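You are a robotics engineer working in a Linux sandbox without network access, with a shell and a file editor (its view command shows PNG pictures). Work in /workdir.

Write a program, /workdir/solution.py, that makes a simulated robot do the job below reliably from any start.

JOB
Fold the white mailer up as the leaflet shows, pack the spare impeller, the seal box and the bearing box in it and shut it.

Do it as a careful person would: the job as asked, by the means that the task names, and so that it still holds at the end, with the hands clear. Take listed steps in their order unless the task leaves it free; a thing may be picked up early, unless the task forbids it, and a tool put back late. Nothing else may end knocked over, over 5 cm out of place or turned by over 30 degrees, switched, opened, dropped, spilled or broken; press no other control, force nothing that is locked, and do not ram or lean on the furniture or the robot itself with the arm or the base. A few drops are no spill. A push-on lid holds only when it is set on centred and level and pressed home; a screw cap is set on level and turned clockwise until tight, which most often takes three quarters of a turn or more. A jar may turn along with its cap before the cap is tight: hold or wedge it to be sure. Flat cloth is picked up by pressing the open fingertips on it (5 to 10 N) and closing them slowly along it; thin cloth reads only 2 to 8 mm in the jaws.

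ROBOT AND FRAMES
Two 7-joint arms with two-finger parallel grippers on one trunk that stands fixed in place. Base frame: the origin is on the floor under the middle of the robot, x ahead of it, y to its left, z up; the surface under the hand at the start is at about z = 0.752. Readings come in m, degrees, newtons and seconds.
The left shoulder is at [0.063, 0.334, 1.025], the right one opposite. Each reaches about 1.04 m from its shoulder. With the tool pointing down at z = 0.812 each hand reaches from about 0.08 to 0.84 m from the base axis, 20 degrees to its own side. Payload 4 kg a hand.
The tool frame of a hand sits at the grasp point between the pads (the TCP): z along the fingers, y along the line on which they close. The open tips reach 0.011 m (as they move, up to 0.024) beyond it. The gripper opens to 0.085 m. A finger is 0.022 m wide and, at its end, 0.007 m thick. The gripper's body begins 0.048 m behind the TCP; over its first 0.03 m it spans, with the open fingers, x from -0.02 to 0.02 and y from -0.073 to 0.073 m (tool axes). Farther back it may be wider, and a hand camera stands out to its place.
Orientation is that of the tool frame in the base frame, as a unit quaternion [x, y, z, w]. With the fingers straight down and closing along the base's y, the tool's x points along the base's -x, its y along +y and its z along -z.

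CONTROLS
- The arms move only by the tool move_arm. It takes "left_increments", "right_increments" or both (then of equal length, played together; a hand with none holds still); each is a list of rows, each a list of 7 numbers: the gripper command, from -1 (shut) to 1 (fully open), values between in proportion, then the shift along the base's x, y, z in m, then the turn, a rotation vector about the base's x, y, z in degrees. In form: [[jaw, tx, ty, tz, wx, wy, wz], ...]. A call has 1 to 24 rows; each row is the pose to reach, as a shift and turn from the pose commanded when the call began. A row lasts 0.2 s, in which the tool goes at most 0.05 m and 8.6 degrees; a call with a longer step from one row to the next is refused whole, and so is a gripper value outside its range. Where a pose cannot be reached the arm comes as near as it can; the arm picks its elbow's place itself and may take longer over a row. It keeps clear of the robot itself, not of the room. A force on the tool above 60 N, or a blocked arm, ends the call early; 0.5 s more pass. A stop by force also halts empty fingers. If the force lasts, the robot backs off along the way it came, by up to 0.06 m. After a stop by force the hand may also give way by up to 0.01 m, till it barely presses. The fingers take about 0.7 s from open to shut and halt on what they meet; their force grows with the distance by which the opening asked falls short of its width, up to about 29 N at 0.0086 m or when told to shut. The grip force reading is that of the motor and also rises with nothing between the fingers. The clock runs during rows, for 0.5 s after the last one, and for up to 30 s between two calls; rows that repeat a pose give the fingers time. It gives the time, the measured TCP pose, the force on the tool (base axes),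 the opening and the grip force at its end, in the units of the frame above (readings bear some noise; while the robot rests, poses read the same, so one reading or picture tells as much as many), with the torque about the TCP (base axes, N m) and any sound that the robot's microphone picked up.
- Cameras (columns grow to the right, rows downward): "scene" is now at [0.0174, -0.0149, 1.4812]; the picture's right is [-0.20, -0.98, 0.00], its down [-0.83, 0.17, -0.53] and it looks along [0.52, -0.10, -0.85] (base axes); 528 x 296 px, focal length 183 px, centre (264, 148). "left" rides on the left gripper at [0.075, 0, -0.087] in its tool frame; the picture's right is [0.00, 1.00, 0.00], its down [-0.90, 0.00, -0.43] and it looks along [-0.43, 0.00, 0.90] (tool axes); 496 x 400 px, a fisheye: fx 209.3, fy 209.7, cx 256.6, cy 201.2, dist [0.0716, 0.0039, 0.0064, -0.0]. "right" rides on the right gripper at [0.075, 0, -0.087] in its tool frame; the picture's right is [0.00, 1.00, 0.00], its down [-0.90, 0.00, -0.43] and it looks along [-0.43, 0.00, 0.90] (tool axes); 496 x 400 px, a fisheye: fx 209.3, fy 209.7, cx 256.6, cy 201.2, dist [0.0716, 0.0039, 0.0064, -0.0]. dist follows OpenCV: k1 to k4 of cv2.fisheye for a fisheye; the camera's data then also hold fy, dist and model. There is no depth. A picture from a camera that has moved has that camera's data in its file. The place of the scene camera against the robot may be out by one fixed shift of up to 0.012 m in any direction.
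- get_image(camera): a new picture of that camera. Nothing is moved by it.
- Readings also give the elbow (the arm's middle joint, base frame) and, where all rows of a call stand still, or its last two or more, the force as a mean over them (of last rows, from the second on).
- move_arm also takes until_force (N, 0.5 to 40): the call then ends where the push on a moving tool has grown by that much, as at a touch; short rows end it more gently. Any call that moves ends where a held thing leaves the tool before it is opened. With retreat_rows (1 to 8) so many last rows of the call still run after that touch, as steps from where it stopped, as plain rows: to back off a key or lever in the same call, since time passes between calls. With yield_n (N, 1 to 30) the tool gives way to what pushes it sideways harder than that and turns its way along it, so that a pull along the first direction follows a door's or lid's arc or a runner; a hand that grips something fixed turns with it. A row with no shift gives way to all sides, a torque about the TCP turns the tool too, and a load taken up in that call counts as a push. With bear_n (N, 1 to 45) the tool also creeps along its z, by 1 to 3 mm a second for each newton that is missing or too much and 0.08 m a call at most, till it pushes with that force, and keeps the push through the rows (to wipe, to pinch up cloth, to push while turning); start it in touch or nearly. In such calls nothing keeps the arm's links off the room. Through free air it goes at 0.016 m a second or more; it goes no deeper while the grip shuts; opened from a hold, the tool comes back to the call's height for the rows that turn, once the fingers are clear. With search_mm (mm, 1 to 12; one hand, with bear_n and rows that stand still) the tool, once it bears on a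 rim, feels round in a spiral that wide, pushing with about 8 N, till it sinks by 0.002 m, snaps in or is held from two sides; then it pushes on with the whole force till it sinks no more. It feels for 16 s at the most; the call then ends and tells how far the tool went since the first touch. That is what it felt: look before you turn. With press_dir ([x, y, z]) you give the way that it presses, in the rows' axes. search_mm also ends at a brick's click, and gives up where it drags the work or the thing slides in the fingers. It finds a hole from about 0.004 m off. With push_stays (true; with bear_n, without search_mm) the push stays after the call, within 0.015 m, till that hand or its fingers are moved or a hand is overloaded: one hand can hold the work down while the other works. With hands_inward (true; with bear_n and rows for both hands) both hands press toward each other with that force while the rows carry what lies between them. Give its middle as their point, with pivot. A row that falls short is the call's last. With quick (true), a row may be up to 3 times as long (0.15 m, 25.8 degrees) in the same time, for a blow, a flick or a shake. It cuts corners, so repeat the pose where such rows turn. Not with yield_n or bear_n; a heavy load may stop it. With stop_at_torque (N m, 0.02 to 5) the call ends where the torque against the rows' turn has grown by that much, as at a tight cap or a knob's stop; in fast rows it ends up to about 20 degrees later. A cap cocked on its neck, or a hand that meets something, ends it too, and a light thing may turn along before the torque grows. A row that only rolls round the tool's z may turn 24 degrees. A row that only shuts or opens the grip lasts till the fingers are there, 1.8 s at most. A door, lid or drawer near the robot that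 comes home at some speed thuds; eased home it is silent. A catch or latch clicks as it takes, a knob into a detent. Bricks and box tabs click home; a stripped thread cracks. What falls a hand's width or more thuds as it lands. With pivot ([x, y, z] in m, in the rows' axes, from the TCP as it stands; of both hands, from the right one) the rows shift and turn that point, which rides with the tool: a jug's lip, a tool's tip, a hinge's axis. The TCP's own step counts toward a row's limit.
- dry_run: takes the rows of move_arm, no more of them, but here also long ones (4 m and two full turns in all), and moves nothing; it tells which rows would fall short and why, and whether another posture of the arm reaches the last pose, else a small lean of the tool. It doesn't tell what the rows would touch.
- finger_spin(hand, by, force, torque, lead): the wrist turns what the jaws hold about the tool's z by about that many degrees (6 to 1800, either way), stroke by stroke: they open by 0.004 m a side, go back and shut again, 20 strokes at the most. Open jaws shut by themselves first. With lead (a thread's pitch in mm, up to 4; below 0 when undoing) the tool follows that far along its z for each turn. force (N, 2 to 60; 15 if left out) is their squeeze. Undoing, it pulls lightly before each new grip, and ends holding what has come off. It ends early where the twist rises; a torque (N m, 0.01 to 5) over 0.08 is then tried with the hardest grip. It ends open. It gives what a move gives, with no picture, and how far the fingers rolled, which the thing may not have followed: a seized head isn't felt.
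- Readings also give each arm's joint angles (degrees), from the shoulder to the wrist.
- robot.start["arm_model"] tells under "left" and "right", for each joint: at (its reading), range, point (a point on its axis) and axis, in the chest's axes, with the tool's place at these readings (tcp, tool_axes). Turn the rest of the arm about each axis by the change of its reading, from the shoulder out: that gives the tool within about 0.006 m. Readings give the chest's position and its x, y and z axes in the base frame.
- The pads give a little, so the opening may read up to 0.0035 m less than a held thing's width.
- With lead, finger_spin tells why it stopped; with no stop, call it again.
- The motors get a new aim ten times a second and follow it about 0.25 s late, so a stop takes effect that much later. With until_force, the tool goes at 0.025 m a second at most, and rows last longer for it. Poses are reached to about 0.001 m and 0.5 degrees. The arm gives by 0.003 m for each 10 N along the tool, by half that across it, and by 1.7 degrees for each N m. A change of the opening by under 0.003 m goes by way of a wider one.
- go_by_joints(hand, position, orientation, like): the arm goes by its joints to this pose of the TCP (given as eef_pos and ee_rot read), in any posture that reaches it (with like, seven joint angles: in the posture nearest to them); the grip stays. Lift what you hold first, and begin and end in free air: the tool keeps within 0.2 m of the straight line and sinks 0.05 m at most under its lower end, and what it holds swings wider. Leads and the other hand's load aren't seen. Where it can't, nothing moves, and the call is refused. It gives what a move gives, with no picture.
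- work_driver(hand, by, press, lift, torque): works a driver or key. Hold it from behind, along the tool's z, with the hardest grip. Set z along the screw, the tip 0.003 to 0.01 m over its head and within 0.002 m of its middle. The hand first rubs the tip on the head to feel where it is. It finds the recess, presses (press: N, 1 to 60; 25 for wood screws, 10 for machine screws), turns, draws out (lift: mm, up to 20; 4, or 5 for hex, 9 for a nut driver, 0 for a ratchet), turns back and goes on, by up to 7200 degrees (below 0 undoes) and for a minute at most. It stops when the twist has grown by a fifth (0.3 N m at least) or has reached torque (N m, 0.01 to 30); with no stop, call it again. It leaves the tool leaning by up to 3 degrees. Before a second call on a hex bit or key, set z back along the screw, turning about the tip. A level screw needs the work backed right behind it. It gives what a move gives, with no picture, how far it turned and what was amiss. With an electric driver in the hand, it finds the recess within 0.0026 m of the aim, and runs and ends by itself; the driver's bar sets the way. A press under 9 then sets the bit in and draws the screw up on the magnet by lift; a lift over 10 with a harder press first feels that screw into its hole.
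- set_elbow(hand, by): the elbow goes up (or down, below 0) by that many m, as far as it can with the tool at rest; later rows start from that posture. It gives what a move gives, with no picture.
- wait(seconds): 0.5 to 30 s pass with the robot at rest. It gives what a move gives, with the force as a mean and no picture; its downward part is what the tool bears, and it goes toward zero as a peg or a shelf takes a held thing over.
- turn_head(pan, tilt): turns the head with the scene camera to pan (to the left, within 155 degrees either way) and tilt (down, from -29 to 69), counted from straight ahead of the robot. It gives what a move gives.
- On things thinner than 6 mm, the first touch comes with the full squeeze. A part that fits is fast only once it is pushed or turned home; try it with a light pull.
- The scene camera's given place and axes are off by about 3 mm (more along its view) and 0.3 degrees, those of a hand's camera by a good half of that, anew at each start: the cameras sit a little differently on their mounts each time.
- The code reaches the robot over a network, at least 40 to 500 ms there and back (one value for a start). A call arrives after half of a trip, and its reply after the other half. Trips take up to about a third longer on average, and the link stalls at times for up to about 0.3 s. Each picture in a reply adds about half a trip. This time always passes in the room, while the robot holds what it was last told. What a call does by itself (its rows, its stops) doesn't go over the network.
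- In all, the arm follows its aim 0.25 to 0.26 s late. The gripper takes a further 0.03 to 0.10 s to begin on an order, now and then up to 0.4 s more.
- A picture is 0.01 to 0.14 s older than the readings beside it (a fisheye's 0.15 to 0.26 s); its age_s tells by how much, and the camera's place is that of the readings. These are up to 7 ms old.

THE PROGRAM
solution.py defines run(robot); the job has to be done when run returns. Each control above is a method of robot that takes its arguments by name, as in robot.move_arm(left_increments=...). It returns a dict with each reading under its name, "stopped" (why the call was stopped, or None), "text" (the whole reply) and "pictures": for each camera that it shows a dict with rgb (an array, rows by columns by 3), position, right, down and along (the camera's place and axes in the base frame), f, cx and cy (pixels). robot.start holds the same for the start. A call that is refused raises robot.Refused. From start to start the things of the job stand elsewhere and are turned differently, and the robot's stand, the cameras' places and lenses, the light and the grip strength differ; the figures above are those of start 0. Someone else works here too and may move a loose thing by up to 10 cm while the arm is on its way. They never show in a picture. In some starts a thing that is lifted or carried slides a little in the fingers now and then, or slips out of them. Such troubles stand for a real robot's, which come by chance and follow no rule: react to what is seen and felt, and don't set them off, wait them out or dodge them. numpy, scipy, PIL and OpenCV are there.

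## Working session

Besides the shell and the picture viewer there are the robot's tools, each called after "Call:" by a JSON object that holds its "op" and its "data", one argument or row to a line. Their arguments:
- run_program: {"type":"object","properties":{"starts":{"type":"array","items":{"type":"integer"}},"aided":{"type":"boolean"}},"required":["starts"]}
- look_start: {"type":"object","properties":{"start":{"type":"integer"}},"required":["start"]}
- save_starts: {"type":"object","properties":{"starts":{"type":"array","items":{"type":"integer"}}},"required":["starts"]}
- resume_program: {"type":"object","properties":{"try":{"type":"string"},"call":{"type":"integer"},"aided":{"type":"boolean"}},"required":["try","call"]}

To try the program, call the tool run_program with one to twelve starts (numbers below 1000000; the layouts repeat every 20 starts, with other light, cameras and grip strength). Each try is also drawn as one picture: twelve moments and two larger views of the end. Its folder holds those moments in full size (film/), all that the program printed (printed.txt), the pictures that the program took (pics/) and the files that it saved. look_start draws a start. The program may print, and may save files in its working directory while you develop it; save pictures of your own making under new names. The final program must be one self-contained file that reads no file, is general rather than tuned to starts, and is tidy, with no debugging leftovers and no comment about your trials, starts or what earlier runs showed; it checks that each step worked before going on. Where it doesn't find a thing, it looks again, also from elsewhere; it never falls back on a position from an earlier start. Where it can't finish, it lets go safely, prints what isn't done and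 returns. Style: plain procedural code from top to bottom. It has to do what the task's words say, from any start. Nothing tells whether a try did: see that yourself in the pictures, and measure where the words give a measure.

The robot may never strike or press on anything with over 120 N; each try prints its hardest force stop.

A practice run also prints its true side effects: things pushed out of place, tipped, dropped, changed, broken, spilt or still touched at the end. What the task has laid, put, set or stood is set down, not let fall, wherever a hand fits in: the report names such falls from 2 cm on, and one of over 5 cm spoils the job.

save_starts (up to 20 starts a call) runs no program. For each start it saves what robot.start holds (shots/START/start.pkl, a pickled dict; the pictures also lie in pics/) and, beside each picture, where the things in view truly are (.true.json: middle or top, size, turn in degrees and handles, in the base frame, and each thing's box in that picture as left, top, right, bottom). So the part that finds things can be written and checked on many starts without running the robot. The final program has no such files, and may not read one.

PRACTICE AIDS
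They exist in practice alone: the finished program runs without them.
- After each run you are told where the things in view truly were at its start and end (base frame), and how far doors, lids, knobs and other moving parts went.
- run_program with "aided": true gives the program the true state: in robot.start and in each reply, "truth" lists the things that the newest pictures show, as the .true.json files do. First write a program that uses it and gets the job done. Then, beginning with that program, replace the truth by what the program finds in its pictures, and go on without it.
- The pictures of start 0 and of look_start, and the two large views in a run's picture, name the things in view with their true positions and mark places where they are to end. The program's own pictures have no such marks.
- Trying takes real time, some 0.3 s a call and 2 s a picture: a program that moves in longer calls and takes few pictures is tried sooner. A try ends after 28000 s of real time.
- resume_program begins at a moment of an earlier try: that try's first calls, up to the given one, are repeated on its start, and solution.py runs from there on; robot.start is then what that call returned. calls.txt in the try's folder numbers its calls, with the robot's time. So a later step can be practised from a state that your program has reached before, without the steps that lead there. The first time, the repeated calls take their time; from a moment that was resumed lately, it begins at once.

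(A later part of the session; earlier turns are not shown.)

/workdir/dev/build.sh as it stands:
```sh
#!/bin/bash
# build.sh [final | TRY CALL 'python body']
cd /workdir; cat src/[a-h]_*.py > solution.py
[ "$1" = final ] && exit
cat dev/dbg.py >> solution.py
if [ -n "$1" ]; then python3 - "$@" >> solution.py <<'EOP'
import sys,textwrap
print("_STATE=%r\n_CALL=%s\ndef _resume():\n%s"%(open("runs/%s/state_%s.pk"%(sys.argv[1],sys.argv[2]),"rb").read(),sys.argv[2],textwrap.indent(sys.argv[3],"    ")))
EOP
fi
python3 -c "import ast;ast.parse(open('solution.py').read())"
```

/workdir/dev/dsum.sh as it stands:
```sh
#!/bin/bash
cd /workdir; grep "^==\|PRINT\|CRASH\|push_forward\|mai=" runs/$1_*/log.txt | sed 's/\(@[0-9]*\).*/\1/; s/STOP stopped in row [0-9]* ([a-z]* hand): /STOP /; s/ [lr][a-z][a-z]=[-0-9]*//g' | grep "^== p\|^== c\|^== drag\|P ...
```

Call:
{"op": "resume_program", "data": {
  "try": "059_start137",
  "call": 260,
  "aided": true
}}

```text
start 137: the program ran to its end; ended at 839 s after 168 calls; force stops 0; side effects: none; picture: runs/068_start137/film.png
truly, at the start (base frame, m): white mailer middle [0.559, -0.032, 0.753], turned -120.0 degrees; spare impeller middle [0.512, 0.337, 0.76], turned -50.0 degrees; white mailer inside top [0.563, -0.034, 0.755], turned -120.0 degrees; seal box middle [0.563, -0.266, 0.76], turned -25.0 degrees; bearing box middle [0.612, -0.338, 0.76], turned 88.0 degrees; white mailer left front ear middle [0.539, 0.109, 0.753], turned to -0.0 degrees (shut 90.0, open 0.0); white mailer left wall top middle [0.644, 0.117, 0.753], turned to 0.0 degrees (shut 90.0, open 0.0); white mailer left outer wall middle [0.624, 0.082, 0.753], turned to -0.0 degrees (shut 90.0, open 0.0); white mailer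 left inner wall middle [0.664, 0.152, 0.753], turned to 0.0 degrees (shut 90.0, open 0.0); white mailer front wall middle [0.482, 0.011, 0.753], turned to -0.0 degrees (shut 90.0, open 0.0); white mailer right inner wall middle [0.455, -0.216, 0.753], turned to 0.0 degrees (shut 90.0, open 0.0); white mailer left back ear middle [0.691, 0.023, 0.753], turned to 0.0 degrees (shut 90.0, open 0.0); white mailer right wall top middle [0.475, -0.182, 0.753], turned to 0.0 degrees (shut 90.0, open 0.0); white mailer right outer wall middle [0.495, -0.146, 0.753], turned to -0.0 degrees (shut 90.0, open 0.0); white mailer right back ear middle [0.58, -0.174, 0.753], turned to 0.0 degrees (shut 90.0, open 0.0); white mailer right front ear middle [0.428, -0.087, 0.753], turned to -0.0 degrees (shut 90.0, open 0.0)
truly, at the end (base frame, m): white mailer middle [0.532, 0.0, 0.753], turned -92.0 degrees; spare impeller middle [0.554, 0.048, 0.763], turned -88.0 degrees; white mailer inside top [0.536, 0.0, 0.755], turned -92.0 degrees; seal box middle [0.508, -0.048, 0.763], turned -93.0 degrees; bearing box middle [0.558, -0.021, 0.763], turned -3.0 degrees; white mailer right lid wing middle [0.591, -0.112, 0.877], turned to 1.2 degrees (shut 90.0, open 0.0); white mailer left lid wing middle [0.6, 0.107, 0.877], turned to 0.6 degrees (shut 90.0, open 0.0); white mailer left wall top middle [0.535, 0.09, 0.828], turned to 91.5 degrees (shut 90.0, open 0.0); white mailer right wall top middle [0.528, -0.09, 0.829], turned to 90.0 degrees (shut 90.0, open 0.0); white mailer left back ear middle [0.568, 0.088, 0.792], turned to 89.4 degrees (shut 90.0, open 0.0); white mailer right back ear middle [0.561, -0.092, 0.792], turned to 89.4 degrees (shut 90.0, open 0.0); white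 mailer left outer wall middle [0.536, 0.093, 0.791], turned to 89.6 degrees (shut 90.0, open 0.0); white mailer right outer wall middle [0.528, -0.094, 0.791], turned to 89.6 degrees (shut 90.0, open 0.0); white mailer left inner wall middle [0.535, 0.086, 0.792], turned to 87.9 degrees (shut 90.0, open 0.0); white mailer right inner wall middle [0.528, -0.087, 0.792], turned to 89.4 degrees (shut 90.0, open 0.0); white mailer tuck flap middle [0.604, -0.003, 0.961], turned to 1.0 degrees (shut 90.0, open 0.0)
truly, parts that move: white mailer left front ear turns from 90 (shut) to 0 (open) degrees: -0 at the start, -0 to 89.5 on the way, 89.5 at the end; white mailer left wall top turns from 90 (shut) to 0 (open) degrees: 0 at the start, 0 to 91.5 on the way, 91.5 at the end; white mailer left outer wall turns from 90 (shut) to 0 (open) degrees: -0 at the start, -0 to 89.6 on the way, 89.6 at the end; white mailer left inner wall turns from 90 (shut) to 0 (open) degrees: 0 at the start, 0 to 87.9 on the way, 87.9 at the end; white mailer front wall turns from 90 (shut) to 0 (open) degrees: -0 at the start, -0 to 89.8 on the way, 89.8 at the end; white mailer right inner wall turns from 90 (shut) to 0 (open) degrees: 0 at the start, 0 to 89.4 on the way, 89.4 at the end; white mailer left back ear turns from 90 (shut) to 0 (open) degrees: 0 at the start, 0 to 89.4 on the way, 89.4 at the end; white mailer right wall top turns from 90 (shut) to 0 (open) degrees: 0 at the start, 0 to 90 on the way, 90 at the end
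STOOD seal box
STOOD bearing box
packed {'spare impeller', 'bearing box', 'seal box'}
```

```bash
cd /workdir && dev/dsum.sh 068 | grep -v "push_forward:9"; grep -A9 "== lay_flat" runs/068*/log.txt | sed 's/\(@[0-9]*\).*/\1/; s/STOP.*/STOP/' | cut -c1-110 | head -24; grep -o "\(sea\|bea\)=[^ ]*t90" runs/068*/log.txt | uniq | tail -4 | tr '\n' ' '
```

```text
== park('seal box',) @271
== carry_aside('seal box',) @274
PRINT STOOD seal box
== pack('seal box',) @312
== park('seal box',) @324
== carry_aside('seal box',) @327
PRINT STOOD bearing box
== pack('bearing box',) @392
PRINT packed {'spare impeller', 'bearing box', 'seal box'}
== lay_flat('seal box',) @314
#315 0s lay_flat:853 get_image
#316 627s lay_flat:867  R(125,-19,55)F(0,-1,0)
#317 629s rub:844  R(125,-20,43)F(-0,0,1) STOP
#318 631s rub:845  R(125,-20,43)F(1,-1,4)
#319 633s rub:846  R(149,-19,43)F(1,1,3) | sea=(142,-19,22)y-88t122
#320 634s rub:847  R(149,-18,77)F(1,-0,-0) | sea=(159,-18,8)y-88t180
#321 636s lay_flat:870  R(235,-21,109)F(1,-1,0)
#322 639s approach:879  R(234,-22,79)F(-0,0,-0)g76.4
#323 0s sight_part:815 get_image
--
== lay_flat('bearing box',) @394
#395 0s lay_flat:853 get_image
#396 774s lay_flat:867  R(138,34,63)F(0,1,-0)
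#397 776s rub:844  R(137,33,51)F(-0,-1,2) STOP
#398 777s rub:845  R(138,34,51)F(-1,-0,6) | bea=(144,25,22)y-81t90
#399 779s rub:846  R(162,35,51)F(1,-0,2) | bea=(157,26,23)y-177t121
#400 780s rub:847  R(162,35,85)F(-0,1,0) | bea=(175,26,8)y-177t180
#401 782s lay_flat:870  R(235,27,111)F(-0,0,0)
#402 784s approach:879  R(235,27,81)F(-1,1,0)g77.0
#403 0s sight_part:815 get_image
sea=(130,-20,35)y-88t90 sea=(130,-20,21)y-88t90 bea=(143,25,22)y3t90 bea=(144,25,22)y-81t90 
```

```bash
cd /workdir && dev/build.sh final && awk 'length>120' solution.py; python3 -m pyflakes solution.py 2>&1 | head -5; wc -l solution.py; cp solution.py dev/final_v3.py
sed -n '/^def carry_aside/,/^def clear_the_way/p' solution.py | head -52
```

```text
python3.13: No module named pyflakes
1612 solution.py
def carry_aside(name):
    """Carry a part low over the table to the nearest free spot that is easy to reach."""
    hand = hand_for(name)
    reach = np.linalg.norm(GRID - shoulder(hand)[:2], axis=-1)
    free = on_mat(55) & (state["room"] > 80) & (reach > 370) & (reach < 600) & (GRID[..., 1] * shoulder(hand)[1] > 0)
    for other, place in state["parts"].items():
        free &= (np.linalg.norm(GRID - place[:2], axis=-1) > 115) | (other == name)
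    grip = best_grip(name, PARKING_LEANS, False)
    if grip is None or not free.any():
        raise Trouble(f"the {name} cannot be moved aside")
    roll, width, lean = grip
    start = state["parts"][name][:2]

    def clearance(spot):
        way = [(start + share * (spot - start), 22) for share in (0.25, 0.5, 0.75)] + [(spot, 2), (spot, 60)]
        return min(18, *(hand_clearance(part_pose((*p, roll), rise, width, lean)) for p, rise in way))

    nearest = np.argsort(np.linalg.norm(GRID[free] - start, axis=1))
    spot = max(GRID[free][nearest[:1500:50]], key=clearance)
    hand, height = pick(name, *grip)
    at = (*spot, state[hand][5])
    move_one(hand, part_pose(at, height + 20, width, lean, 12), step=30, carrying=True)
    set_down(hand, name, at, height, width, lean, 16)
    state["parts"][name] = np.r_[spot, state["parts"][name][2]]
    move_one(hand, [part_pose(at, rise, width + 16, lean) for rise in (10, 95)] + [part_pose((*spot, 0), 150, 76)])


def park(name):
    """Move a part aside. Where the fingers have no room, first move its neighbour or push it from the mailer."""
    approach(name)
    if best_grip(name, PARKING_LEANS, False) is None:
        place = state["parts"][name][:2]
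        close = [key for key, other in state["parts"].items() if key != name and np.linalg.norm(other[:2] - place) < 75]
        if close:
            approach(close[0])
            carry_aside(close[0])
        elif state["folds"] and abs(to_box(place)[0]) < 200:
            push_forward(name)
        approach(name)
    carry_aside(name)


def clear_the_way(route):
```

Call:
{"op": "run_program", "data": {
  "starts": [140,141,142,143,144,145,146,147,148,149]
}}

```text
start 140: the program ran to its end; ended at 654 s after 352 calls; force stops 0; side effects: none; picture: runs/069_start140/film.png
truly, at the start (base frame, m): white mailer middle [0.416, -0.087, 0.753], turned -97.0 degrees; spare impeller middle [0.565, 0.207, 0.76], turned -132.0 degrees; white mailer inside top [0.42, -0.088, 0.755], turned -97.0 degrees; seal box middle [0.512, -0.355, 0.76], turned 89.0 degrees; bearing box middle [0.373, -0.45, 0.76], turned 63.0 degrees; white mailer left front ear middle [0.342, 0.035, 0.753], turned to -0.0 degrees (shut 90.0, open 0.0); white mailer left outer wall middle [0.431, 0.043, 0.753], turned to -0.0 degrees (shut 90.0, open 0.0); white mailer left wall top middle [0.435, 0.084, 0.753], turned to 0.0 degrees (shut 90.0, open 0.0); white mailer left inner wall middle [0.44, 0.123, 0.753], turned to 0.0 degrees (shut 90.0, open 0.0); white mailer front wall middle [0.328, -0.077, 0.753], turned to -0.0 degrees (shut 90.0, open 0.0); white mailer left back ear middle [0.516, 0.015, 0.753], turned to 0.0 degrees (shut 90.0, open 0.0); white mailer back wall middle [0.504, -0.097, 0.753], turned to -0.0 degrees (shut 90.0, open 0.0); white mailer right inner wall middle [0.392, -0.297, 0.753], turned to 0.0 degrees (shut 90.0, open 0.0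); white mailer right lid wing middle [0.577, -0.216, 0.753], turned to 0.0 degrees (shut 90.0, open 0.0); white mailer left lid wing middle [0.602, 0.002, 0.753], turned to 0.0 degrees (shut 90.0, open 0.0); white mailer right front ear middle [0.316, -0.189, 0.753], turned to -0.0 degrees (shut 90.0, open 0.0)
truly, at the end (base frame, m): white mailer right wall top middle [0.448, -0.088, 0.829], turned to 89.9 degrees (shut 90.0, open 0.0); white mailer left wall top middle [0.451, 0.092, 0.828], turned to 90.8 degrees (shut 90.0, open 0.0); white mailer right outer wall middle [0.448, -0.091, 0.791], turned to 89.6 degrees (shut 90.0, open 0.0); white mailer left outer wall middle [0.451, 0.096, 0.791], turned to 89.6 degrees (shut 90.0, open 0.0); white mailer right lid wing middle [0.451, -0.08, 0.799], turned to 89.2 degrees (shut 90.0, open 0.0); white mailer right inner wall middle [0.448, -0.084, 0.792], turned to 89.6 degrees (shut 90.0, open 0.0); white mailer left inner wall middle [0.451, 0.089, 0.792], turned to 88.6 degrees (shut 90.0, open 0.0); white mailer lid middle [0.45, 0.002, 0.826], turned to 91.6 degrees (shut 90.0, open 0.0); white mailer back wall middle [0.5, 0.001, 0.791], turned to 91.0 degrees (shut 90.0, open 0.0); white mailer tuck flap middle [0.401, 0.003, 0.79], turned to 88.0 degrees (shut 90.0, open 0.0); white mailer front wall middle [0.398, 0.003, 0.791], turned to 89.3 degrees (shut 90.0, open 0.0); leaflet middle [0.87, -0.061, 0.885], turned -89.0 degrees
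truly, parts that move: white mailer left front ear turns from 90 (shut) to 0 (open) degrees: -0 at the start, -27.9 to 154.9 on the way, 89.5 at the end; white mailer left outer wall turns from 90 (shut) to 0 (open) degrees: -0 at the start, -0.1 to 90.4 on the way, 89.6 at the end; white mailer left wall top turns from 90 (shut) to 0 (open) degrees: 0 at the start, -0.1 to 92.4 on the way, 90.8 at the end; white mailer left inner wall turns from 90 (shut) to 0 (open) degrees: 0 at the start, 0 to 109.2 on the way, 88.6 at the end; white mailer front wall turns from 90 (shut) to 0 (open) degrees: -0 at the start, -0 to 147.1 on the way, 89.3 at the end; white mailer left back ear turns from 90 (shut) to 0 (open) degrees: 0 at the start, -26.2 to 156.2 on the way, 89.5 at the end; white mailer back wall turns from 90 (shut) to 0 (open) degrees: -0 at the start, -0 to 147.2 on the way, 91 at the end; white mailer right inner wall turns from 90 (shut) to 0 (open) degrees: 0 at the start, 0 to 111.1 on the way, 89.6 at the end
the mailer is folded, packed and shut

start 141: the program ran to its end; ended at 692 s after 376 calls; force stops 0; side effects: none; picture: runs/069_start141/film.png
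truly, at the start (base frame, m): white mailer middle [0.539, 0.052, 0.753], turned -72.0 degrees; spare impeller middle [0.495, 0.339, 0.76], turned 151.0 degrees; white mailer inside top [0.543, 0.053, 0.755], turned -72.0 degrees; seal box middle [0.755, -0.086, 0.76], turned -175.0 degrees; bearing box middle [0.498, -0.179, 0.76], turned -31.0 degrees; white mailer left inner wall middle [0.475, 0.253, 0.753], turned to 0.0 degrees (shut 90.0, open 0.0); white mailer left wall top middle [0.487, 0.215, 0.753], turned to 0.0 degrees (shut 90.0, open 0.0); white mailer left outer wall middle [0.5, 0.177, 0.753], turned to -0.0 degrees (shut 90.0, open 0.0); white mailer left back ear middle [0.589, 0.186, 0.753], turned to 0.0 degrees (shut 90.0, open 0.0); white mailer left front ear middle [0.422, 0.133, 0.753], turned to -0.0 degrees (shut 90.0, open 0.0); white mailer left lid wing middle [0.673, 0.209, 0.753], turned to 0.0 degrees (shut 90.0, open 0.0); white mailer back wall middle [0.624, 0.079, 0.753], turned to -0.0 degrees (shut 90.0, open 0.0); white mailer front wall middle [0.455, 0.025, 0.753], turned to -0.0 degrees (shut 90.0, open 0.0); white mailer right front ear middle [0.49, -0.082, 0.753], turned to -0.0 degrees (shut 90.0, open 0.0); white mailer lid middle [0.708, 0.105, 0.753], turned to -0.0 degrees (shut 90.0, open 0.0); white mailer right wall top middle [0.591, -0.112, 0.753], turned to 0.0 degrees (shut 90.0, open 0.0)
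truly, at the end (base frame, m): white mailer middle [0.485, 0.0, 0.753], turned -88.0 degrees; white mailer left wall top middle [0.482, 0.09, 0.828], turned to 91.2 degrees (shut 90.0, open 0.0); white mailer right wall top middle [0.489, -0.09, 0.828], turned to 90.4 degrees (shut 90.0, open 0.0); white mailer left outer wall middle [0.481, 0.093, 0.791], turned to 89.6 degrees (shut 90.0, open 0.0); white mailer right outer wall middle [0.489, -0.094, 0.791], turned to 89.6 degrees (shut 90.0, open 0.0); white mailer right lid wing middle [0.492, -0.082, 0.799], turned to 90.2 degrees (shut 90.0, open 0.0); white mailer left inner wall middle [0.482, 0.086, 0.792], turned to 88.3 degrees (shut 90.0, open 0.0); white mailer right inner wall middle [0.489, -0.086, 0.792], turned to 89.1 degrees (shut 90.0, open 0.0); white mailer lid middle [0.486, 0.0, 0.826], turned to 91.6 degrees (shut 90.0, open 0.0); white mailer back wall middle [0.536, 0.002, 0.791], turned to 91.0 degrees (shut 90.0, open 0.0); white mailer front wall middle [0.434, -0.002, 0.791], turned to 89.3 degrees (shut 90.0, open 0.0)
truly, parts that move: white mailer left inner wall turns from 90 (shut) to 0 (open) degrees: 0 at the start, 0 to 109.1 on the way, 88.3 at the end; white mailer left wall top turns from 90 (shut) to 0 (open) degrees: 0 at the start, 0 to 92.7 on the way, 91.2 at the end; white mailer left outer wall turns from 90 (shut) to 0 (open) degrees: -0 at the start, -0.1 to 90.3 on the way, 89.6 at the end; white mailer left back ear turns from 90 (shut) to 0 (open) degrees: 0 at the start, -27.8 to 156.3 on the way, 89.5 at the end; white mailer left front ear turns from 90 (shut) to 0 (open) degrees: -0 at the start, -27.9 to 154.4 on the way, 89.5 at the end; white mailer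 left lid wing turns from 90 (shut) to 0 (open) degrees: 0 at the start, 0 to 157.8 on the way, 89.2 at the end; white mailer back wall turns from 90 (shut) to 0 (open) degrees: -0 at the start, -0 to 148.1 on the way, 91 at the end; white mailer front wall turns from 90 (shut) to 0 (open) degrees: -0 at the start, -1.4 to 146.7 on the way, 89.3 at the end
the mailer is folded, packed and shut

start 142: the program ran to its end; ended at 657 s after 351 calls; force stops 0; side effects: none; picture: runs/069_start142/film.png
truly, at the start (base frame, m): white mailer middle [0.362, -0.067, 0.753], turned -66.0 degrees; spare impeller middle [0.325, 0.271, 0.76], turned 41.0 degrees; white mailer inside top [0.366, -0.066, 0.755], turned -66.0 degrees; seal box middle [0.332, -0.424, 0.76], turned 99.0 degrees; bearing box middle [0.429, -0.382, 0.76], turned 76.0 degrees; white mailer right inner wall middle [0.448, -0.261, 0.753], turned to 0.0 degrees (shut 90.0, open 0.0); white mailer back wall middle [0.444, -0.031, 0.753], turned to -0.0 degrees (shut 90.0, open 0.0); white mailer left back ear middle [0.397, 0.071, 0.753], turned to 0.0 degrees (shut 90.0, open 0.0); white mailer left outer wall middle [0.309, 0.052, 0.753], turned to -0.0 degrees (shut 90.0, open 0.0); white mailer left wall top middle [0.293, 0.09, 0.753], turned to 0.0 degrees (shut 90.0, open 0.0); white mailer right wall top middle [0.432, -0.224, 0.753], turned to 0.0 degrees (shut 90.0, open 0.0); white mailer left front ear middle [0.237, 0.0, 0.753], turned to -0.0 degrees (shut 90.0, open 0.0); white mailer front wall middle [0.281, -0.103, 0.753], turned to -0.0 degrees (shut 90.0, open 0.0); white mailer left lid wing middle [0.478, 0.104, 0.753], turned to 0.0 degrees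 (shut 90.0, open 0.0); white mailer lid middle [0.524, 0.004, 0.753], turned to -0.0 degrees (shut 90.0, open 0.0); white mailer left inner wall middle [0.276, 0.126, 0.753], turned to 0.0 degrees (shut 90.0, open 0.0)
truly, at the end (base frame, m): white mailer middle [0.394, 0.001, 0.753], turned -89.0 degrees; white mailer right wall top middle [0.395, -0.089, 0.829], turned to 90.0 degrees (shut 90.0, open 0.0); white mailer left wall top middle [0.392, 0.091, 0.828], turned to 91.5 degrees (shut 90.0, open 0.0); white mailer right outer wall middle [0.395, -0.093, 0.791], turned to 89.6 degrees (shut 90.0, open 0.0); white mailer right lid wing middle [0.398, -0.08, 0.799], turned to 91.1 degrees (shut 90.0, open 0.0); white mailer left outer wall middle [0.392, 0.094, 0.791], turned to 89.6 degrees (shut 90.0, open 0.0); white mailer right inner wall middle [0.395, -0.085, 0.792], turned to 89.5 degrees (shut 90.0, open 0.0); white mailer left inner wall middle [0.392, 0.087, 0.792], turned to 87.9 degrees (shut 90.0, open 0.0); white mailer lid middle [0.394, 0.001, 0.826], turned to 91.6 degrees (shut 90.0, open 0.0); white mailer back wall middle [0.445, 0.002, 0.791], turned to 91.0 degrees (shut 90.0, open 0.0); white mailer tuck flap middle [0.345, 0.0, 0.79], turned to 88.0 degrees (shut 90.0, open 0.0); white mailer front wall middle [0.342, 0.0, 0.791], turned to 89.3 degrees (shut 90.0, open 0.0); leaflet middle [0.809, -0.066, 0.885], turned -92.0 degrees
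truly, parts that move: white mailer right inner wall turns from 90 (shut) to 0 (open) degrees: 0 at the start, 0 to 111.3 on the way, 89.5 at the end; white mailer back wall turns from 90 (shut) to 0 (open) degrees: -0 at the start, -0 to 147.6 on the way, 91 at the end; white mailer left back ear turns from 90 (shut) to 0 (open) degrees: 0 at the start, -27.5 to 153.9 on the way, 89.5 at the end; white mailer left outer wall turns from 90 (shut) to 0 (open) degrees: -0 at the start, -0.1 to 90.4 on the way, 89.6 at the end; white mailer left wall top turns from 90 (shut) to 0 (open) degrees: 0 at the start, 0 to 92.4 on the way, 91.5 at the end; white mailer right wall top turns from 90 (shut) to 0 (open) degrees: 0 at the start, 0 to 92.1 on the way, 90 at the end; white mailer left front ear turns from 90 (shut) to 0 (open) degrees: -0 at the start, -27.9 to 157.2 on the way, 89.5 at the end; white mailer front wall turns from 90 (shut) to 0 (open) degrees: -0 at the start, -0 to 147 on the way, 89.3 at the end
the mailer is folded, packed and shut

start 143: the program ran to its end; ended at 700 s after 361 calls; force stops 0; side effects: none; picture: runs/069_start143/film.png
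truly, at the start (base frame, m): white mailer middle [0.528, 0.012, 0.753], turned -63.0 degrees; spare impeller middle [0.566, 0.364, 0.76], turned 151.0 degrees; white mailer inside top [0.532, 0.014, 0.755], turned -63.0 degrees; seal box middle [0.543, -0.288, 0.76], turned 159.0 degrees; bearing box middle [0.456, -0.238, 0.76], turned 144.0 degrees; white mailer right front ear middle [0.501, -0.128, 0.753], turned to -0.0 degrees (shut 90.0, open 0.0); white mailer left back ear middle [0.556, 0.152, 0.753], turned to 0.0 degrees (shut 90.0, open 0.0); white mailer right wall top middle [0.606, -0.141, 0.753], turned to 0.0 degrees (shut 90.0, open 0.0); white mailer left inner wall middle [0.433, 0.201, 0.753], turned to 0.0 degrees (shut 90.0, open 0.0); white mailer right inner wall middle [0.624, -0.177, 0.753], turned to 0.0 degrees (shut 90.0, open 0.0); white mailer right outer wall middle [0.587, -0.105, 0.753], turned to -0.0 degrees (shut 90.0, open 0.0); white mailer left wall top middle [0.451, 0.165, 0.753], turned to 0.0 degrees (shut 90.0, open 0.0); white mailer left lid wing middle [0.636, 0.189, 0.753], turned to 0.0 degrees (shut 90.0, open 0.0); white mailer left outer wall middle [0.469, 0.129, 0.753], turned to -0.0 degrees (shut 90.0, open 0.0); white mailer front wall middle [0.449, -0.028, 0.753], turned to -0.0 degrees (shut 90.0, open 0.0); white mailer right back ear middle [0.657, -0.049, 0.753], turned to 0.0 degrees (shut 90.0, open 0.0)
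truly, at the end (base frame, m): white mailer left wall top middle [0.477, 0.095, 0.828], turned to 92.4 degrees (shut 90.0, open 0.0); white mailer right wall top middle [0.48, -0.086, 0.828], turned to 90.7 degrees (shut 90.0, open 0.0); white mailer left outer wall middle [0.476, 0.098, 0.791], turned to 89.6 degrees (shut 90.0, open 0.0); white mailer right outer wall middle [0.48, -0.089, 0.791], turned to 89.6 degrees (shut 90.0, open 0.0); white mailer right lid wing middle [0.482, -0.077, 0.799], turned to 89.9 degrees (shut 90.0, open 0.0); white mailer left inner wall middle [0.477, 0.091, 0.792], turned to 87.0 degrees (shut 90.0, open 0.0); white mailer right inner wall middle [0.48, -0.082, 0.792], turned to 88.8 degrees (shut 90.0, open 0.0); white mailer lid middle [0.479, 0.005, 0.826], turned to 91.6 degrees (shut 90.0, open 0.0); white mailer back wall middle [0.529, 0.006, 0.791], turned to 91.0 degrees (shut 90.0, open 0.0); white mailer tuck flap middle [0.429, 0.004, 0.79], turned to 88.0 degrees (shut 90.0, open 0.0); white mailer front wall middle [0.426, 0.004, 0.791], turned to 89.3 degrees (shut 90.0, open 0.0)
truly, parts that move: white mailer right front ear turns from 90 (shut) to 0 (open) degrees: -0 at the start, -27.9 to 154.7 on the way, 89.5 at the end; white mailer left back ear turns from 90 (shut) to 0 (open) degrees: 0 at the start, -26.3 to 155.6 on the way, 89.5 at the end; white mailer right wall top turns from 90 (shut) to 0 (open) degrees: 0 at the start, 0 to 93.2 on the way, 90.7 at the end; white mailer left inner wall turns from 90 (shut) to 0 (open) degrees: 0 at the start, 0 to 108.7 on the way, 87 at the end; white mailer right inner wall turns from 90 (shut) to 0 (open) degrees: 0 at the start, 0 to 110.6 on the way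, 88.8 at the end; white mailer right outer wall turns from 90 (shut) to 0 (open) degrees: -0 at the start, -0 to 90.4 on the way, 89.6 at the end; white mailer left wall top turns from 90 (shut) to 0 (open) degrees: 0 at the start, 0 to 93.4 on the way, 92.4 at the end; white mailer left lid wing turns from 90 (shut) to 0 (open) degrees: 0 at the start, 0 to 160.9 on the way, 91.3 at the end
the mailer is folded, packed and shut

start 144: the program ran to its end; ended at 733 s after 362 calls; force stops 0; side effects: none; picture: runs/069_start144/film.png
truly, at the start (base frame, m): white mailer middle [0.562, 0.16, 0.753], turned -21.0 degrees; spare impeller middle [0.534, 0.51, 0.76], turned 127.0 degrees; white mailer inside top [0.563, 0.164, 0.755], turned -21.0 degrees; seal box middle [0.481, -0.08, 0.76], turned 17.0 degrees; bearing box middle [0.47, -0.339, 0.76], turned -28.0 degrees; white mailer left back ear middle [0.489, 0.283, 0.753], turned to 0.0 degrees (shut 90.0, open 0.0); white mailer left lid wing middle [0.524, 0.363, 0.753], turned to 0.0 degrees (shut 90.0, open 0.0); white mailer left wall top middle [0.402, 0.223, 0.753], turned to -0.0 degrees (shut 90.0, open 0.0); white mailer left outer wall middle [0.44, 0.208, 0.753], turned to -0.0 degrees (shut 90.0, open 0.0); white mailer left inner wall middle [0.365, 0.237, 0.753], turned to -0.0 degrees (shut 90.0, open 0.0); white mailer back wall middle [0.594, 0.243, 0.753], turned to -0.0 degrees (shut 90.0, open 0.0); white mailer lid middle [0.626, 0.325, 0.753], turned to -0.0 degrees (shut 90.0, open 0.0); white mailer front wall middle [0.53, 0.078, 0.753], turned to -0.0 degrees (shut 90.0, open 0.0); white mailer left front ear middle [0.425, 0.12, 0.753], turned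 to -0.0 degrees (shut 90.0, open 0.0); white mailer right front ear middle [0.635, 0.038, 0.753], turned to -0.0 degrees (shut 90.0, open 0.0); white mailer tuck flap middle [0.657, 0.403, 0.753], turned to -0.0 degrees (shut 90.0, open 0.0)
truly, at the end (base frame, m): white mailer right wall top middle [0.483, -0.088, 0.828], turned to 91.1 degrees (shut 90.0, open 0.0); white mailer left wall top middle [0.476, 0.093, 0.828], turned to 91.6 degrees (shut 90.0, open 0.0); white mailer right outer wall middle [0.483, -0.091, 0.791], turned to 89.6 degrees (shut 90.0, open 0.0); white mailer left outer wall middle [0.476, 0.096, 0.791], turned to 89.6 degrees (shut 90.0, open 0.0); white mailer right lid wing middle [0.486, -0.079, 0.799], turned to 90.3 degrees (shut 90.0, open 0.0); white mailer right inner wall middle [0.483, -0.084, 0.792], turned to 88.3 degrees (shut 90.0, open 0.0); white mailer left inner wall middle [0.476, 0.089, 0.792], turned to 87.8 degrees (shut 90.0, open 0.0); white mailer lid middle [0.48, 0.002, 0.826], turned to 91.6 degrees (shut 90.0, open 0.0); white mailer back wall middle [0.53, 0.004, 0.791], turned to 91.0 degrees (shut 90.0, open 0.0); white mailer tuck flap middle [0.431, 0.0, 0.79], turned to 88.0 degrees (shut 90.0, open 0.0); white mailer front wall middle [0.428, 0.0, 0.791], turned to 89.3 degrees (shut 90.0, open 0.0); leaflet middle [0.943, 0.082, 0.885], turned -96.0 degrees
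truly, parts that move: white mailer left back ear turns from 90 (shut) to 0 (open) degrees: 0 at the start, -25.6 to 154 on the way, 89.5 at the end; white mailer left lid wing turns from 90 (shut) to 0 (open) degrees: 0 at the start, 0 to 157.1 on the way, 89.4 at the end; white mailer left wall top turns from 90 (shut) to 0 (open) degrees: -0 at the start, -0 to 93 on the way, 91.6 at the end; white mailer left outer wall turns from 90 (shut) to 0 (open) degrees: -0 at the start, -0.1 to 90.3 on the way, 89.6 at the end; white mailer left inner wall turns from 90 (shut) to 0 (open) degrees: -0 at the start, -0 to 108.6 on the way, 87.8 at the end; white mailer back wall turns from 90 (shut) to 0 (open) degrees: -0 at the start, -0 to 147 on the way, 91 at the end; white mailer lid turns from 90 (shut) to 0 (open) degrees: -0 at the start, -31.4 to 91.6 on the way, 91.6 at the end; white mailer front wall turns from 90 (shut) to 0 (open) degrees: -0 at the start, -0.2 to 146.7 on the way, 89.3 at the end
the mailer is folded, packed and shut

start 145: the program ran to its end; ended at 665 s after 351 calls; force stops 0; side effects: none; picture: runs/069_start145/film.png
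truly, at the start (base frame, m): white mailer middle [0.42, -0.13, 0.753], turned -58.0 degrees; spare impeller middle [0.445, 0.201, 0.76], turned -105.0 degrees; white mailer inside top [0.423, -0.127, 0.755], turned -58.0 degrees; seal box middle [0.373, -0.418, 0.76], turned 137.0 degrees; bearing box middle [0.517, -0.461, 0.76], turned 147.0 degrees; white mailer left outer wall middle [0.35, -0.019, 0.753], turned to -0.0 degrees (shut 90.0, open 0.0); white mailer left wall top middle [0.328, 0.016, 0.753], turned to 0.0 degrees (shut 90.0, open 0.0); white mailer left back ear middle [0.434, 0.013, 0.753], turned to 0.0 degrees (shut 90.0, open 0.0); white mailer left inner wall middle [0.307, 0.05, 0.753], turned to 0.0 degrees (shut 90.0, open 0.0); white mailer left front ear middle [0.286, -0.081, 0.753], turned to -0.0 degrees (shut 90.0, open 0.0); white mailer back wall middle [0.496, -0.082, 0.753], turned to -0.0 degrees (shut 90.0, open 0.0); white mailer left lid wing middle [0.51, 0.057, 0.753], turned to 0.0 degrees (shut 90.0, open 0.0); white mailer front wall middle [0.345, -0.177, 0.753], turned to -0.0 degrees (shut 90.0, open 0.0); white mailer lid middle [0.569, -0.035, 0.753], turned to -0.0 degrees (shut 90.0, open 0.0); white mailer right back ear middle [0.554, -0.178, 0.753], turned to 0.0 degrees (shut 90.0, open 0.0); white mailer right outer wall middle [0.49, -0.24, 0.753], turned to -0.0 degrees (shut 90.0, open 0.0)
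truly, at the end (base frame, m): white mailer middle [0.443, 0.0, 0.753], turned -90.0 degrees; white mailer right wall top middle [0.443, -0.091, 0.828], turned to 90.7 degrees (shut 90.0, open 0.0); white mailer left wall top middle [0.442, 0.09, 0.828], turned to 91.6 degrees (shut 90.0, open 0.0); white mailer right outer wall middle [0.443, -0.094, 0.791], turned to 89.6 degrees (shut 90.0, open 0.0); white mailer left outer wall middle [0.442, 0.093, 0.791], turned to 89.6 degrees (shut 90.0, open 0.0); white mailer right lid wing middle [0.446, -0.082, 0.799], turned to 90.5 degrees (shut 90.0, open 0.0); white mailer right inner wall middle [0.443, -0.087, 0.792], turned to 88.8 degrees (shut 90.0, open 0.0); white mailer left inner wall middle [0.442, 0.086, 0.792], turned to 87.8 degrees (shut 90.0, open 0.0); white mailer lid middle [0.443, 0.0, 0.826], turned to 91.6 degrees (shut 90.0, open 0.0); white mailer back wall middle [0.493, 0.0, 0.791], turned to 91.0 degrees (shut 90.0, open 0.0); white mailer tuck flap middle [0.394, -0.001, 0.79], turned to 88.0 degrees (shut 90.0, open 0.0); white mailer front wall middle [0.391, -0.001, 0.791], turned to 89.3 degrees (shut 90.0, open 0.0); leaflet middle [0.858, -0.097, 0.885], turned -91.0 degrees
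truly, parts that move: white mailer left outer wall turns from 90 (shut) to 0 (open) degrees: -0 at the start, -0.1 to 90.3 on the way, 89.6 at the end; white mailer left wall top turns from 90 (shut) to 0 (open) degrees: 0 at the start, -0.1 to 93.3 on the way, 91.6 at the end; white mailer left back ear turns from 90 (shut) to 0 (open) degrees: 0 at the start, -27.6 to 156.3 on the way, 89.5 at the end; white mailer left inner wall turns from 90 (shut) to 0 (open) degrees: 0 at the start, 0 to 112.4 on the way, 87.8 at the end; white mailer left front ear turns from 90 (shut) to 0 (open) degrees: -0 at the start, -27.9 to 155.3 on the way, 89.5 at the end; white mailer back wall turns from 90 (shut) to 0 (open) degrees: -0 at the start, -0 to 147.7 on the way, 91 at the end; white mailer left lid wing turns from 90 (shut) to 0 (open) degrees: 0 at the start, 0 to 159.4 on the way, 90.2 at the end; white mailer front wall turns from 90 (shut) to 0 (open) degrees: -0 at the start, -0 to 147 on the way, 89.3 at the end
the mailer is folded, packed and shut

start 146: the program ran to its end; ended at 74 s after 37 calls; force stops 0; side effects: none; picture: runs/069_start146/film.png
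truly, at the start (base frame, m): white mailer middle [0.564, -0.017, 0.753], turned 110.0 degrees; spare impeller middle [0.407, 0.263, 0.76], turned -16.0 degrees; white mailer inside top [0.56, -0.018, 0.755], turned 110.0 degrees; seal box middle [0.532, -0.24, 0.76], turned -73.0 degrees; bearing box middle [0.368, -0.459, 0.76], turned -179.0 degrees; white mailer right outer wall middle [0.518, 0.106, 0.753], turned to -0.0 degrees (shut 90.0, open 0.0); white mailer right wall top middle [0.504, 0.144, 0.753], turned to 0.0 degrees (shut 90.0, open 0.0); white mailer right front ear middle [0.607, 0.119, 0.753], turned to -0.0 degrees (shut 90.0, open 0.0); white mailer right back ear middle [0.443, 0.058, 0.753], turned to 0.0 degrees (shut 90.0, open 0.0); white mailer right inner wall middle [0.49, 0.181, 0.753], turned to 0.0 degrees (shut 90.0, open 0.0); white mailer front wall middle [0.647, 0.014, 0.753], turned to -0.0 degrees (shut 90.0, open 0.0); white mailer back wall middle [0.48, -0.048, 0.753], turned to -0.0 degrees (shut 90.0, open 0.0); white mailer right lid wing middle [0.361, 0.025, 0.753], turned to 0.0 degrees (shut 90.0, open 0.0); white mailer lid middle [0.398, -0.078, 0.753], turned to -0.0 degrees (shut 90.0, open 0.0); white mailer left front ear middle [0.685, -0.092, 0.753], turned to -0.0 degrees (shut 90.0, open 0.0); white mailer left outer wall middle [0.609, -0.14, 0.753], turned to -0.0 degrees (shut 90.0, open 0.0)
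truly, at the end (base frame, m): white mailer middle [0.564, -0.017, 0.753], turned 110.0 degrees; spare impeller middle [0.473, 0.269, 0.76], turned -21.0 degrees; white mailer inside top [0.56, -0.018, 0.755], turned 110.0 degrees; seal box middle [0.532, -0.24, 0.76], turned -73.0 degrees; bearing box middle [0.368, -0.459, 0.76], turned -179.0 degrees; white mailer right inner wall middle [0.49, 0.181, 0.753], turned to 0.0 degrees (shut 90.0, open 0.0); white mailer right wall top middle [0.504, 0.144, 0.753], turned to 0.0 degrees (shut 90.0, open 0.0); white mailer right outer wall middle [0.518, 0.106, 0.753], turned to -0.0 degrees (shut 90.0, open 0.0); white mailer right back ear middle [0.443, 0.058, 0.753], turned to 0.0 degrees (shut 90.0, open 0.0); white mailer right lid wing middle [0.361, 0.025, 0.753], turned to 0.0 degrees (shut 90.0, open 0.0); white mailer right front ear middle [0.607, 0.119, 0.753], turned to -0.0 degrees (shut 90.0, open 0.0); white mailer back wall middle [0.48, -0.048, 0.753], turned to -0.0 degrees (shut 90.0, open 0.0); white mailer lid middle [0.398, -0.078, 0.753], turned to -0.0 degrees (shut 90.0, open 0.0); white mailer front wall middle [0.647, 0.014, 0.753], turned to -0.0 degrees (shut 90.0, open 0.0); white mailer tuck flap middle [0.32, -0.108, 0.753], turned to -0.0 degrees (shut 90.0, open 0.0); white mailer left back ear middle [0.521, -0.153, 0.753], turned to 0.0 degrees (shut 90.0, open 0.0)
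truly, parts that move: white mailer right outer wall turns from 90 (shut) to 0 (open) degrees: -0 at the start, -0 to -0 on the way, -0 at the end; white mailer right wall top turns from 90 (shut) to 0 (open) degrees: 0 at the start, 0 to 0 on the way, 0 at the end; white mailer right front ear turns from 90 (shut) to 0 (open) degrees: -0 at the start, -0 to -0 on the way, -0 at the end; white mailer right back ear turns from 90 (shut) to 0 (open) degrees: 0 at the start, 0 to 0 on the way, 0 at the end; white mailer right inner wall turns from 90 (shut) to 0 (open) degrees: 0 at the start, 0 to 0 on the way, 0 at the end; white mailer front wall turns from 90 (shut) to 0 (open) degrees: -0 at the start, -0 to -0 on the way, -0 at the end; white mailer back wall turns from 90 (shut) to 0 (open) degrees: -0 at the start, -0 to -0 on the way, -0 at the end; white mailer right lid wing turns from 90 (shut) to 0 (open) degrees: 0 at the start, 0 to 0 on the way, 0 at the end
trying again, because the spare impeller has moved
stopped, because the left hand fell 533 mm short; not done: front and back walls, ears, side walls, packing, wings, lid
the hands could not be drawn clear, because the left hand fell 538 mm short

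start 147: the program ran to its end; ended at 666 s after 373 calls; force stops 0; side effects: none; picture: runs/069_start147/film.png
truly, at the start (base frame, m): white mailer middle [0.448, 0.058, 0.753], turned -119.0 degrees; spare impeller middle [0.395, 0.364, 0.76], turned -167.0 degrees; white mailer inside top [0.451, 0.056, 0.755], turned -119.0 degrees; seal box middle [0.4, -0.405, 0.76], turned -67.0 degrees; bearing box middle [0.473, -0.311, 0.76], turned 95.0 degrees; white mailer left wall top middle [0.531, 0.209, 0.753], turned to 0.0 degrees (shut 90.0, open 0.0); white mailer left outer wall middle [0.511, 0.173, 0.753], turned to -0.0 degrees (shut 90.0, open 0.0); white mailer left inner wall middle [0.55, 0.243, 0.753], turned to 0.0 degrees (shut 90.0, open 0.0); white mailer left front ear middle [0.426, 0.199, 0.753], turned to -0.0 degrees (shut 90.0, open 0.0); white mailer left back ear middle [0.579, 0.115, 0.753], turned to 0.0 degrees (shut 90.0, open 0.0); white mailer front wall middle [0.37, 0.101, 0.753], turned to -0.0 degrees (shut 90.0, open 0.0); white mailer right lid wing middle [0.548, -0.123, 0.753], turned to 0.0 degrees (shut 90.0, open 0.0); white mailer right back ear middle [0.47, -0.083, 0.753], turned to 0.0 degrees (shut 90.0, open 0.0); white mailer back wall middle [0.526, 0.015, 0.753], turned to -0.0 degrees (shut 90.0, open 0.0); white mailer right inner wall middle [0.345, -0.127, 0.753], turned to 0.0 degrees (shut 90.0, open 0.0); white mailer left lid wing middle [0.654, 0.069, 0.753], turned to 0.0 degrees (shut 90.0, open 0.0)
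truly, at the end (base frame, m): white mailer left wall top middle [0.448, 0.092, 0.828], turned to 91.6 degrees (shut 90.0, open 0.0); white mailer right wall top middle [0.439, -0.088, 0.828], turned to 91.9 degrees (shut 90.0, open 0.0); white mailer left outer wall middle [0.448, 0.096, 0.791], turned to 89.6 degrees (shut 90.0, open 0.0); white mailer right outer wall middle [0.439, -0.091, 0.791], turned to 89.6 degrees (shut 90.0, open 0.0); white mailer right lid wing middle [0.442, -0.08, 0.799], turned to 90.0 degrees (shut 90.0, open 0.0); white mailer left inner wall middle [0.448, 0.089, 0.792], turned to 87.8 degrees (shut 90.0, open 0.0); white mailer right inner wall middle [0.439, -0.084, 0.792], turned to 87.5 degrees (shut 90.0, open 0.0); white mailer lid middle [0.444, 0.002, 0.826], turned to 91.6 degrees (shut 90.0, open 0.0); white mailer back wall middle [0.494, 0.0, 0.791], turned to 91.0 degrees (shut 90.0, open 0.0); white mailer tuck flap middle [0.395, 0.005, 0.79], turned to 88.0 degrees (shut 90.0, open 0.0); white mailer front wall middle [0.392, 0.005, 0.791], turned to 89.3 degrees (shut 90.0, open 0.0); leaflet middle [0.853, 0.057, 0.885], turned -87.0 degrees
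truly, parts that move: white mailer left wall top turns from 90 (shut) to 0 (open) degrees: 0 at the start, 0 to 94.6 on the way, 91.6 at the end; white mailer left outer wall turns from 90 (shut) to 0 (open) degrees: -0 at the start, -0.1 to 90.4 on the way, 89.6 at the end; white mailer left inner wall turns from 90 (shut) to 0 (open) degrees: 0 at the start, 0 to 110.7 on the way, 87.8 at the end; white mailer left front ear turns from 90 (shut) to 0 (open) degrees: -0 at the start, -31.8 to 154.2 on the way, 89.5 at the end; white mailer left back ear turns from 90 (shut) to 0 (open) degrees: 0 at the start, -27.8 to 155.9 on the way, 89.5 at the end; white mailer front wall turns from 90 (shut) to 0 (open) degrees: -0 at the start, -0 to 148.1 on the way, 89.3 at the end; white mailer right lid wing turns from 90 (shut) to 0 (open) degrees: 0 at the start, 0 to 159.4 on the way, 90 at the end; white mailer right back ear turns from 90 (shut) to 0 (open) degrees: 0 at the start, -27.8 to 156 on the way, 89.5 at the end
trying again, because the bearing box is not in the fingers
the mailer is folded, packed and shut

start 148: the program ran to its end; ended at 690 s after 389 calls; force stops 0; side effects: none; picture: runs/069_start148/film.png
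truly, at the start (base frame, m): white mailer middle [0.5, 0.117, 0.753], turned -143.0 degrees; spare impeller middle [0.524, 0.335, 0.76], turned 160.0 degrees; white mailer inside top [0.502, 0.114, 0.755], turned -143.0 degrees; seal box middle [0.558, -0.285, 0.76], turned -109.0 degrees; bearing box middle [0.481, -0.222, 0.76], turned 122.0 degrees; white mailer left front ear middle [0.537, 0.255, 0.753], turned to -0.0 degrees (shut 90.0, open 0.0); white mailer front wall middle [0.446, 0.187, 0.753], turned to -0.0 degrees (shut 90.0, open 0.0); white mailer left outer wall middle [0.604, 0.196, 0.753], turned to -0.0 degrees (shut 90.0, open 0.0); white mailer left wall top middle [0.637, 0.22, 0.753], turned to 0.0 degrees (shut 90.0, open 0.0); white mailer right front ear middle [0.357, 0.118, 0.753], turned to -0.0 degrees (shut 90.0, open 0.0); white mailer left inner wall middle [0.669, 0.245, 0.753], turned to 0.0 degrees (shut 90.0, open 0.0); white mailer right lid wing middle [0.518, -0.089, 0.753], turned to 0.0 degrees (shut 90.0, open 0.0); white mailer right back ear middle [0.463, -0.021, 0.753], turned to 0.0 degrees (shut 90.0, open 0.0); white mailer left back ear middle [0.643, 0.115, 0.753], turned to 0.0 degrees (shut 90.0, open 0.0); white mailer back wall middle [0.554, 0.046, 0.753], turned to -0.0 degrees (shut 90.0, open 0.0); white mailer right outer wall middle [0.395, 0.038, 0.753], turned to -0.0 degrees (shut 90.0, open 0.0)
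truly, at the end (base frame, m): white mailer middle [0.418, 0.004, 0.753], turned -93.0 degrees; white mailer left wall top middle [0.423, 0.094, 0.828], turned to 91.5 degrees (shut 90.0, open 0.0); white mailer right wall top middle [0.413, -0.086, 0.828], turned to 90.5 degrees (shut 90.0, open 0.0); white mailer left outer wall middle [0.424, 0.097, 0.791], turned to 89.6 degrees (shut 90.0, open 0.0); white mailer right outer wall middle [0.413, -0.09, 0.791], turned to 89.6 degrees (shut 90.0, open 0.0); white mailer right lid wing middle [0.416, -0.078, 0.799], turned to 90.4 degrees (shut 90.0, open 0.0); white mailer left inner wall middle [0.423, 0.09, 0.792], turned to 87.9 degrees (shut 90.0, open 0.0); white mailer right inner wall middle [0.413, -0.082, 0.792], turned to 89.0 degrees (shut 90.0, open 0.0); white mailer lid middle [0.418, 0.004, 0.826], turned to 91.6 degrees (shut 90.0, open 0.0); white mailer back wall middle [0.469, 0.001, 0.791], turned to 91.0 degrees (shut 90.0, open 0.0); white mailer tuck flap middle [0.369, 0.007, 0.79], turned to 88.0 degrees (shut 90.0, open 0.0); white mailer front wall middle [0.366, 0.007, 0.791], turned to 89.3 degrees (shut 90.0, open 0.0)
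truly, parts that move: white mailer left front ear turns from 90 (shut) to 0 (open) degrees: -0 at the start, -27 to 159.7 on the way, 89.5 at the end; white mailer front wall turns from 90 (shut) to 0 (open) degrees: -0 at the start, -1.3 to 146.4 on the way, 89.3 at the end; white mailer left outer wall turns from 90 (shut) to 0 (open) degrees: -0 at the start, -0.1 to 90.3 on the way, 89.6 at the end; white mailer left wall top turns from 90 (shut) to 0 (open) degrees: 0 at the start, 0 to 92.6 on the way, 91.5 at the end; white mailer right front ear turns from 90 (shut) to 0 (open) degrees: -0 at the start, -27 to 154.9 on the way, 89.5 at the end; white mailer left inner wall turns from 90 (shut) to 0 (open) degrees: 0 at the start, 0 to 109.7 on the way, 87.9 at the end; white mailer right lid wing turns from 90 (shut) to 0 (open) degrees: 0 at the start, 0 to 160.2 on the way, 90.4 at the end; white mailer right back ear turns from 90 (shut) to 0 (open) degrees: 0 at the start, -26.2 to 154.3 on the way, 89.5 at the end
looking again, because the bearing box is not in the fingers
the mailer is folded, packed and shut

start 149: the program ran to its end; ended at 640 s after 346 calls; force stops 0; side effects: none; picture: runs/069_start149/film.png
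truly, at the start (base frame, m): white mailer middle [0.511, -0.027, 0.753], turned -113.0 degrees; spare impeller middle [0.512, 0.315, 0.76], turned 11.0 degrees; white mailer inside top [0.515, -0.028, 0.755], turned -113.0 degrees; seal box middle [0.675, -0.404, 0.76], turned 154.0 degrees; bearing box middle [0.405, -0.321, 0.76], turned 145.0 degrees; white mailer left front ear middle [0.474, 0.111, 0.753], turned to -0.0 degrees (shut 90.0, open 0.0); white mailer left wall top middle [0.578, 0.132, 0.753], turned to 0.0 degrees (shut 90.0, open 0.0); white mailer left inner wall middle [0.593, 0.169, 0.753], turned to 0.0 degrees (shut 90.0, open 0.0); white mailer left outer wall middle [0.562, 0.094, 0.753], turned to -0.0 degrees (shut 90.0, open 0.0); white mailer right inner wall middle [0.429, -0.222, 0.753], turned to 0.0 degrees (shut 90.0, open 0.0); white mailer right wall top middle [0.445, -0.185, 0.753], turned to 0.0 degrees (shut 90.0, open 0.0); white mailer right outer wall middle [0.461, -0.147, 0.753], turned to -0.0 degrees (shut 90.0, open 0.0); white mailer right back ear middle [0.548, -0.165, 0.753], turned to 0.0 degrees (shut 90.0, open 0.0); white mailer left back ear middle [0.636, 0.043, 0.753], turned to 0.0 degrees (shut 90.0, open 0.0); white mailer front wall middle [0.43, 0.008, 0.753], turned to -0.0 degrees (shut 90.0, open 0.0); white mailer right lid wing middle [0.631, -0.196, 0.753], turned to 0.0 degrees (shut 90.0, open 0.0)
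truly, at the end (base frame, m): white mailer left wall top middle [0.436, 0.09, 0.829], turned to 90.2 degrees (shut 90.0, open 0.0); white mailer right wall top middle [0.427, -0.09, 0.829], turned to 88.3 degrees (shut 90.0, open 0.0); white mailer left outer wall middle [0.436, 0.094, 0.791], turned to 89.6 degrees (shut 90.0, open 0.0); white mailer right outer wall middle [0.427, -0.093, 0.791], turned to 89.6 degrees (shut 90.0, open 0.0); white mailer right lid wing middle [0.43, -0.082, 0.799], turned to 89.4 degrees (shut 90.0, open 0.0); white mailer left inner wall middle [0.436, 0.086, 0.792], turned to 89.2 degrees (shut 90.0, open 0.0); white mailer right inner wall middle [0.427, -0.086, 0.792], turned to 91.2 degrees (shut 90.0, open 0.0); white mailer lid middle [0.432, 0.0, 0.826], turned to 91.6 degrees (shut 90.0, open 0.0); white mailer back wall middle [0.482, -0.002, 0.791], turned to 91.0 degrees (shut 90.0, open 0.0); white mailer tuck flap middle [0.383, 0.003, 0.79], turned to 88.0 degrees (shut 90.0, open 0.0); white mailer front wall middle [0.38, 0.003, 0.791], turned to 89.3 degrees (shut 90.0, open 0.0)
truly, parts that move: white mailer left front ear turns from 90 (shut) to 0 (open) degrees: -0 at the start, -38.1 to 159.5 on the way, 89.5 at the end; white mailer left wall top turns from 90 (shut) to 0 (open) degrees: 0 at the start, 0 to 91.4 on the way, 90.2 at the end; white mailer left inner wall turns from 90 (shut) to 0 (open) degrees: 0 at the start, 0 to 112.9 on the way, 89.2 at the end; white mailer left outer wall turns from 90 (shut) to 0 (open) degrees: -0 at the start, -0.1 to 90.3 on the way, 89.6 at the end; white mailer right inner wall turns from 90 (shut) to 0 (open) degrees: 0 at the start, 0 to 113.5 on the way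, 91.2 at the end; white mailer right wall top turns from 90 (shut) to 0 (open) degrees: 0 at the start, 0 to 90.7 on the way, 88.3 at the end; white mailer right outer wall turns from 90 (shut) to 0 (open) degrees: -0 at the start, -0 to 90.4 on the way, 89.6 at the end; white mailer right back ear turns from 90 (shut) to 0 (open) degrees: 0 at the start, -27 to 157.4 on the way, 89.5 at the end
the mailer is folded, packed and shut
```

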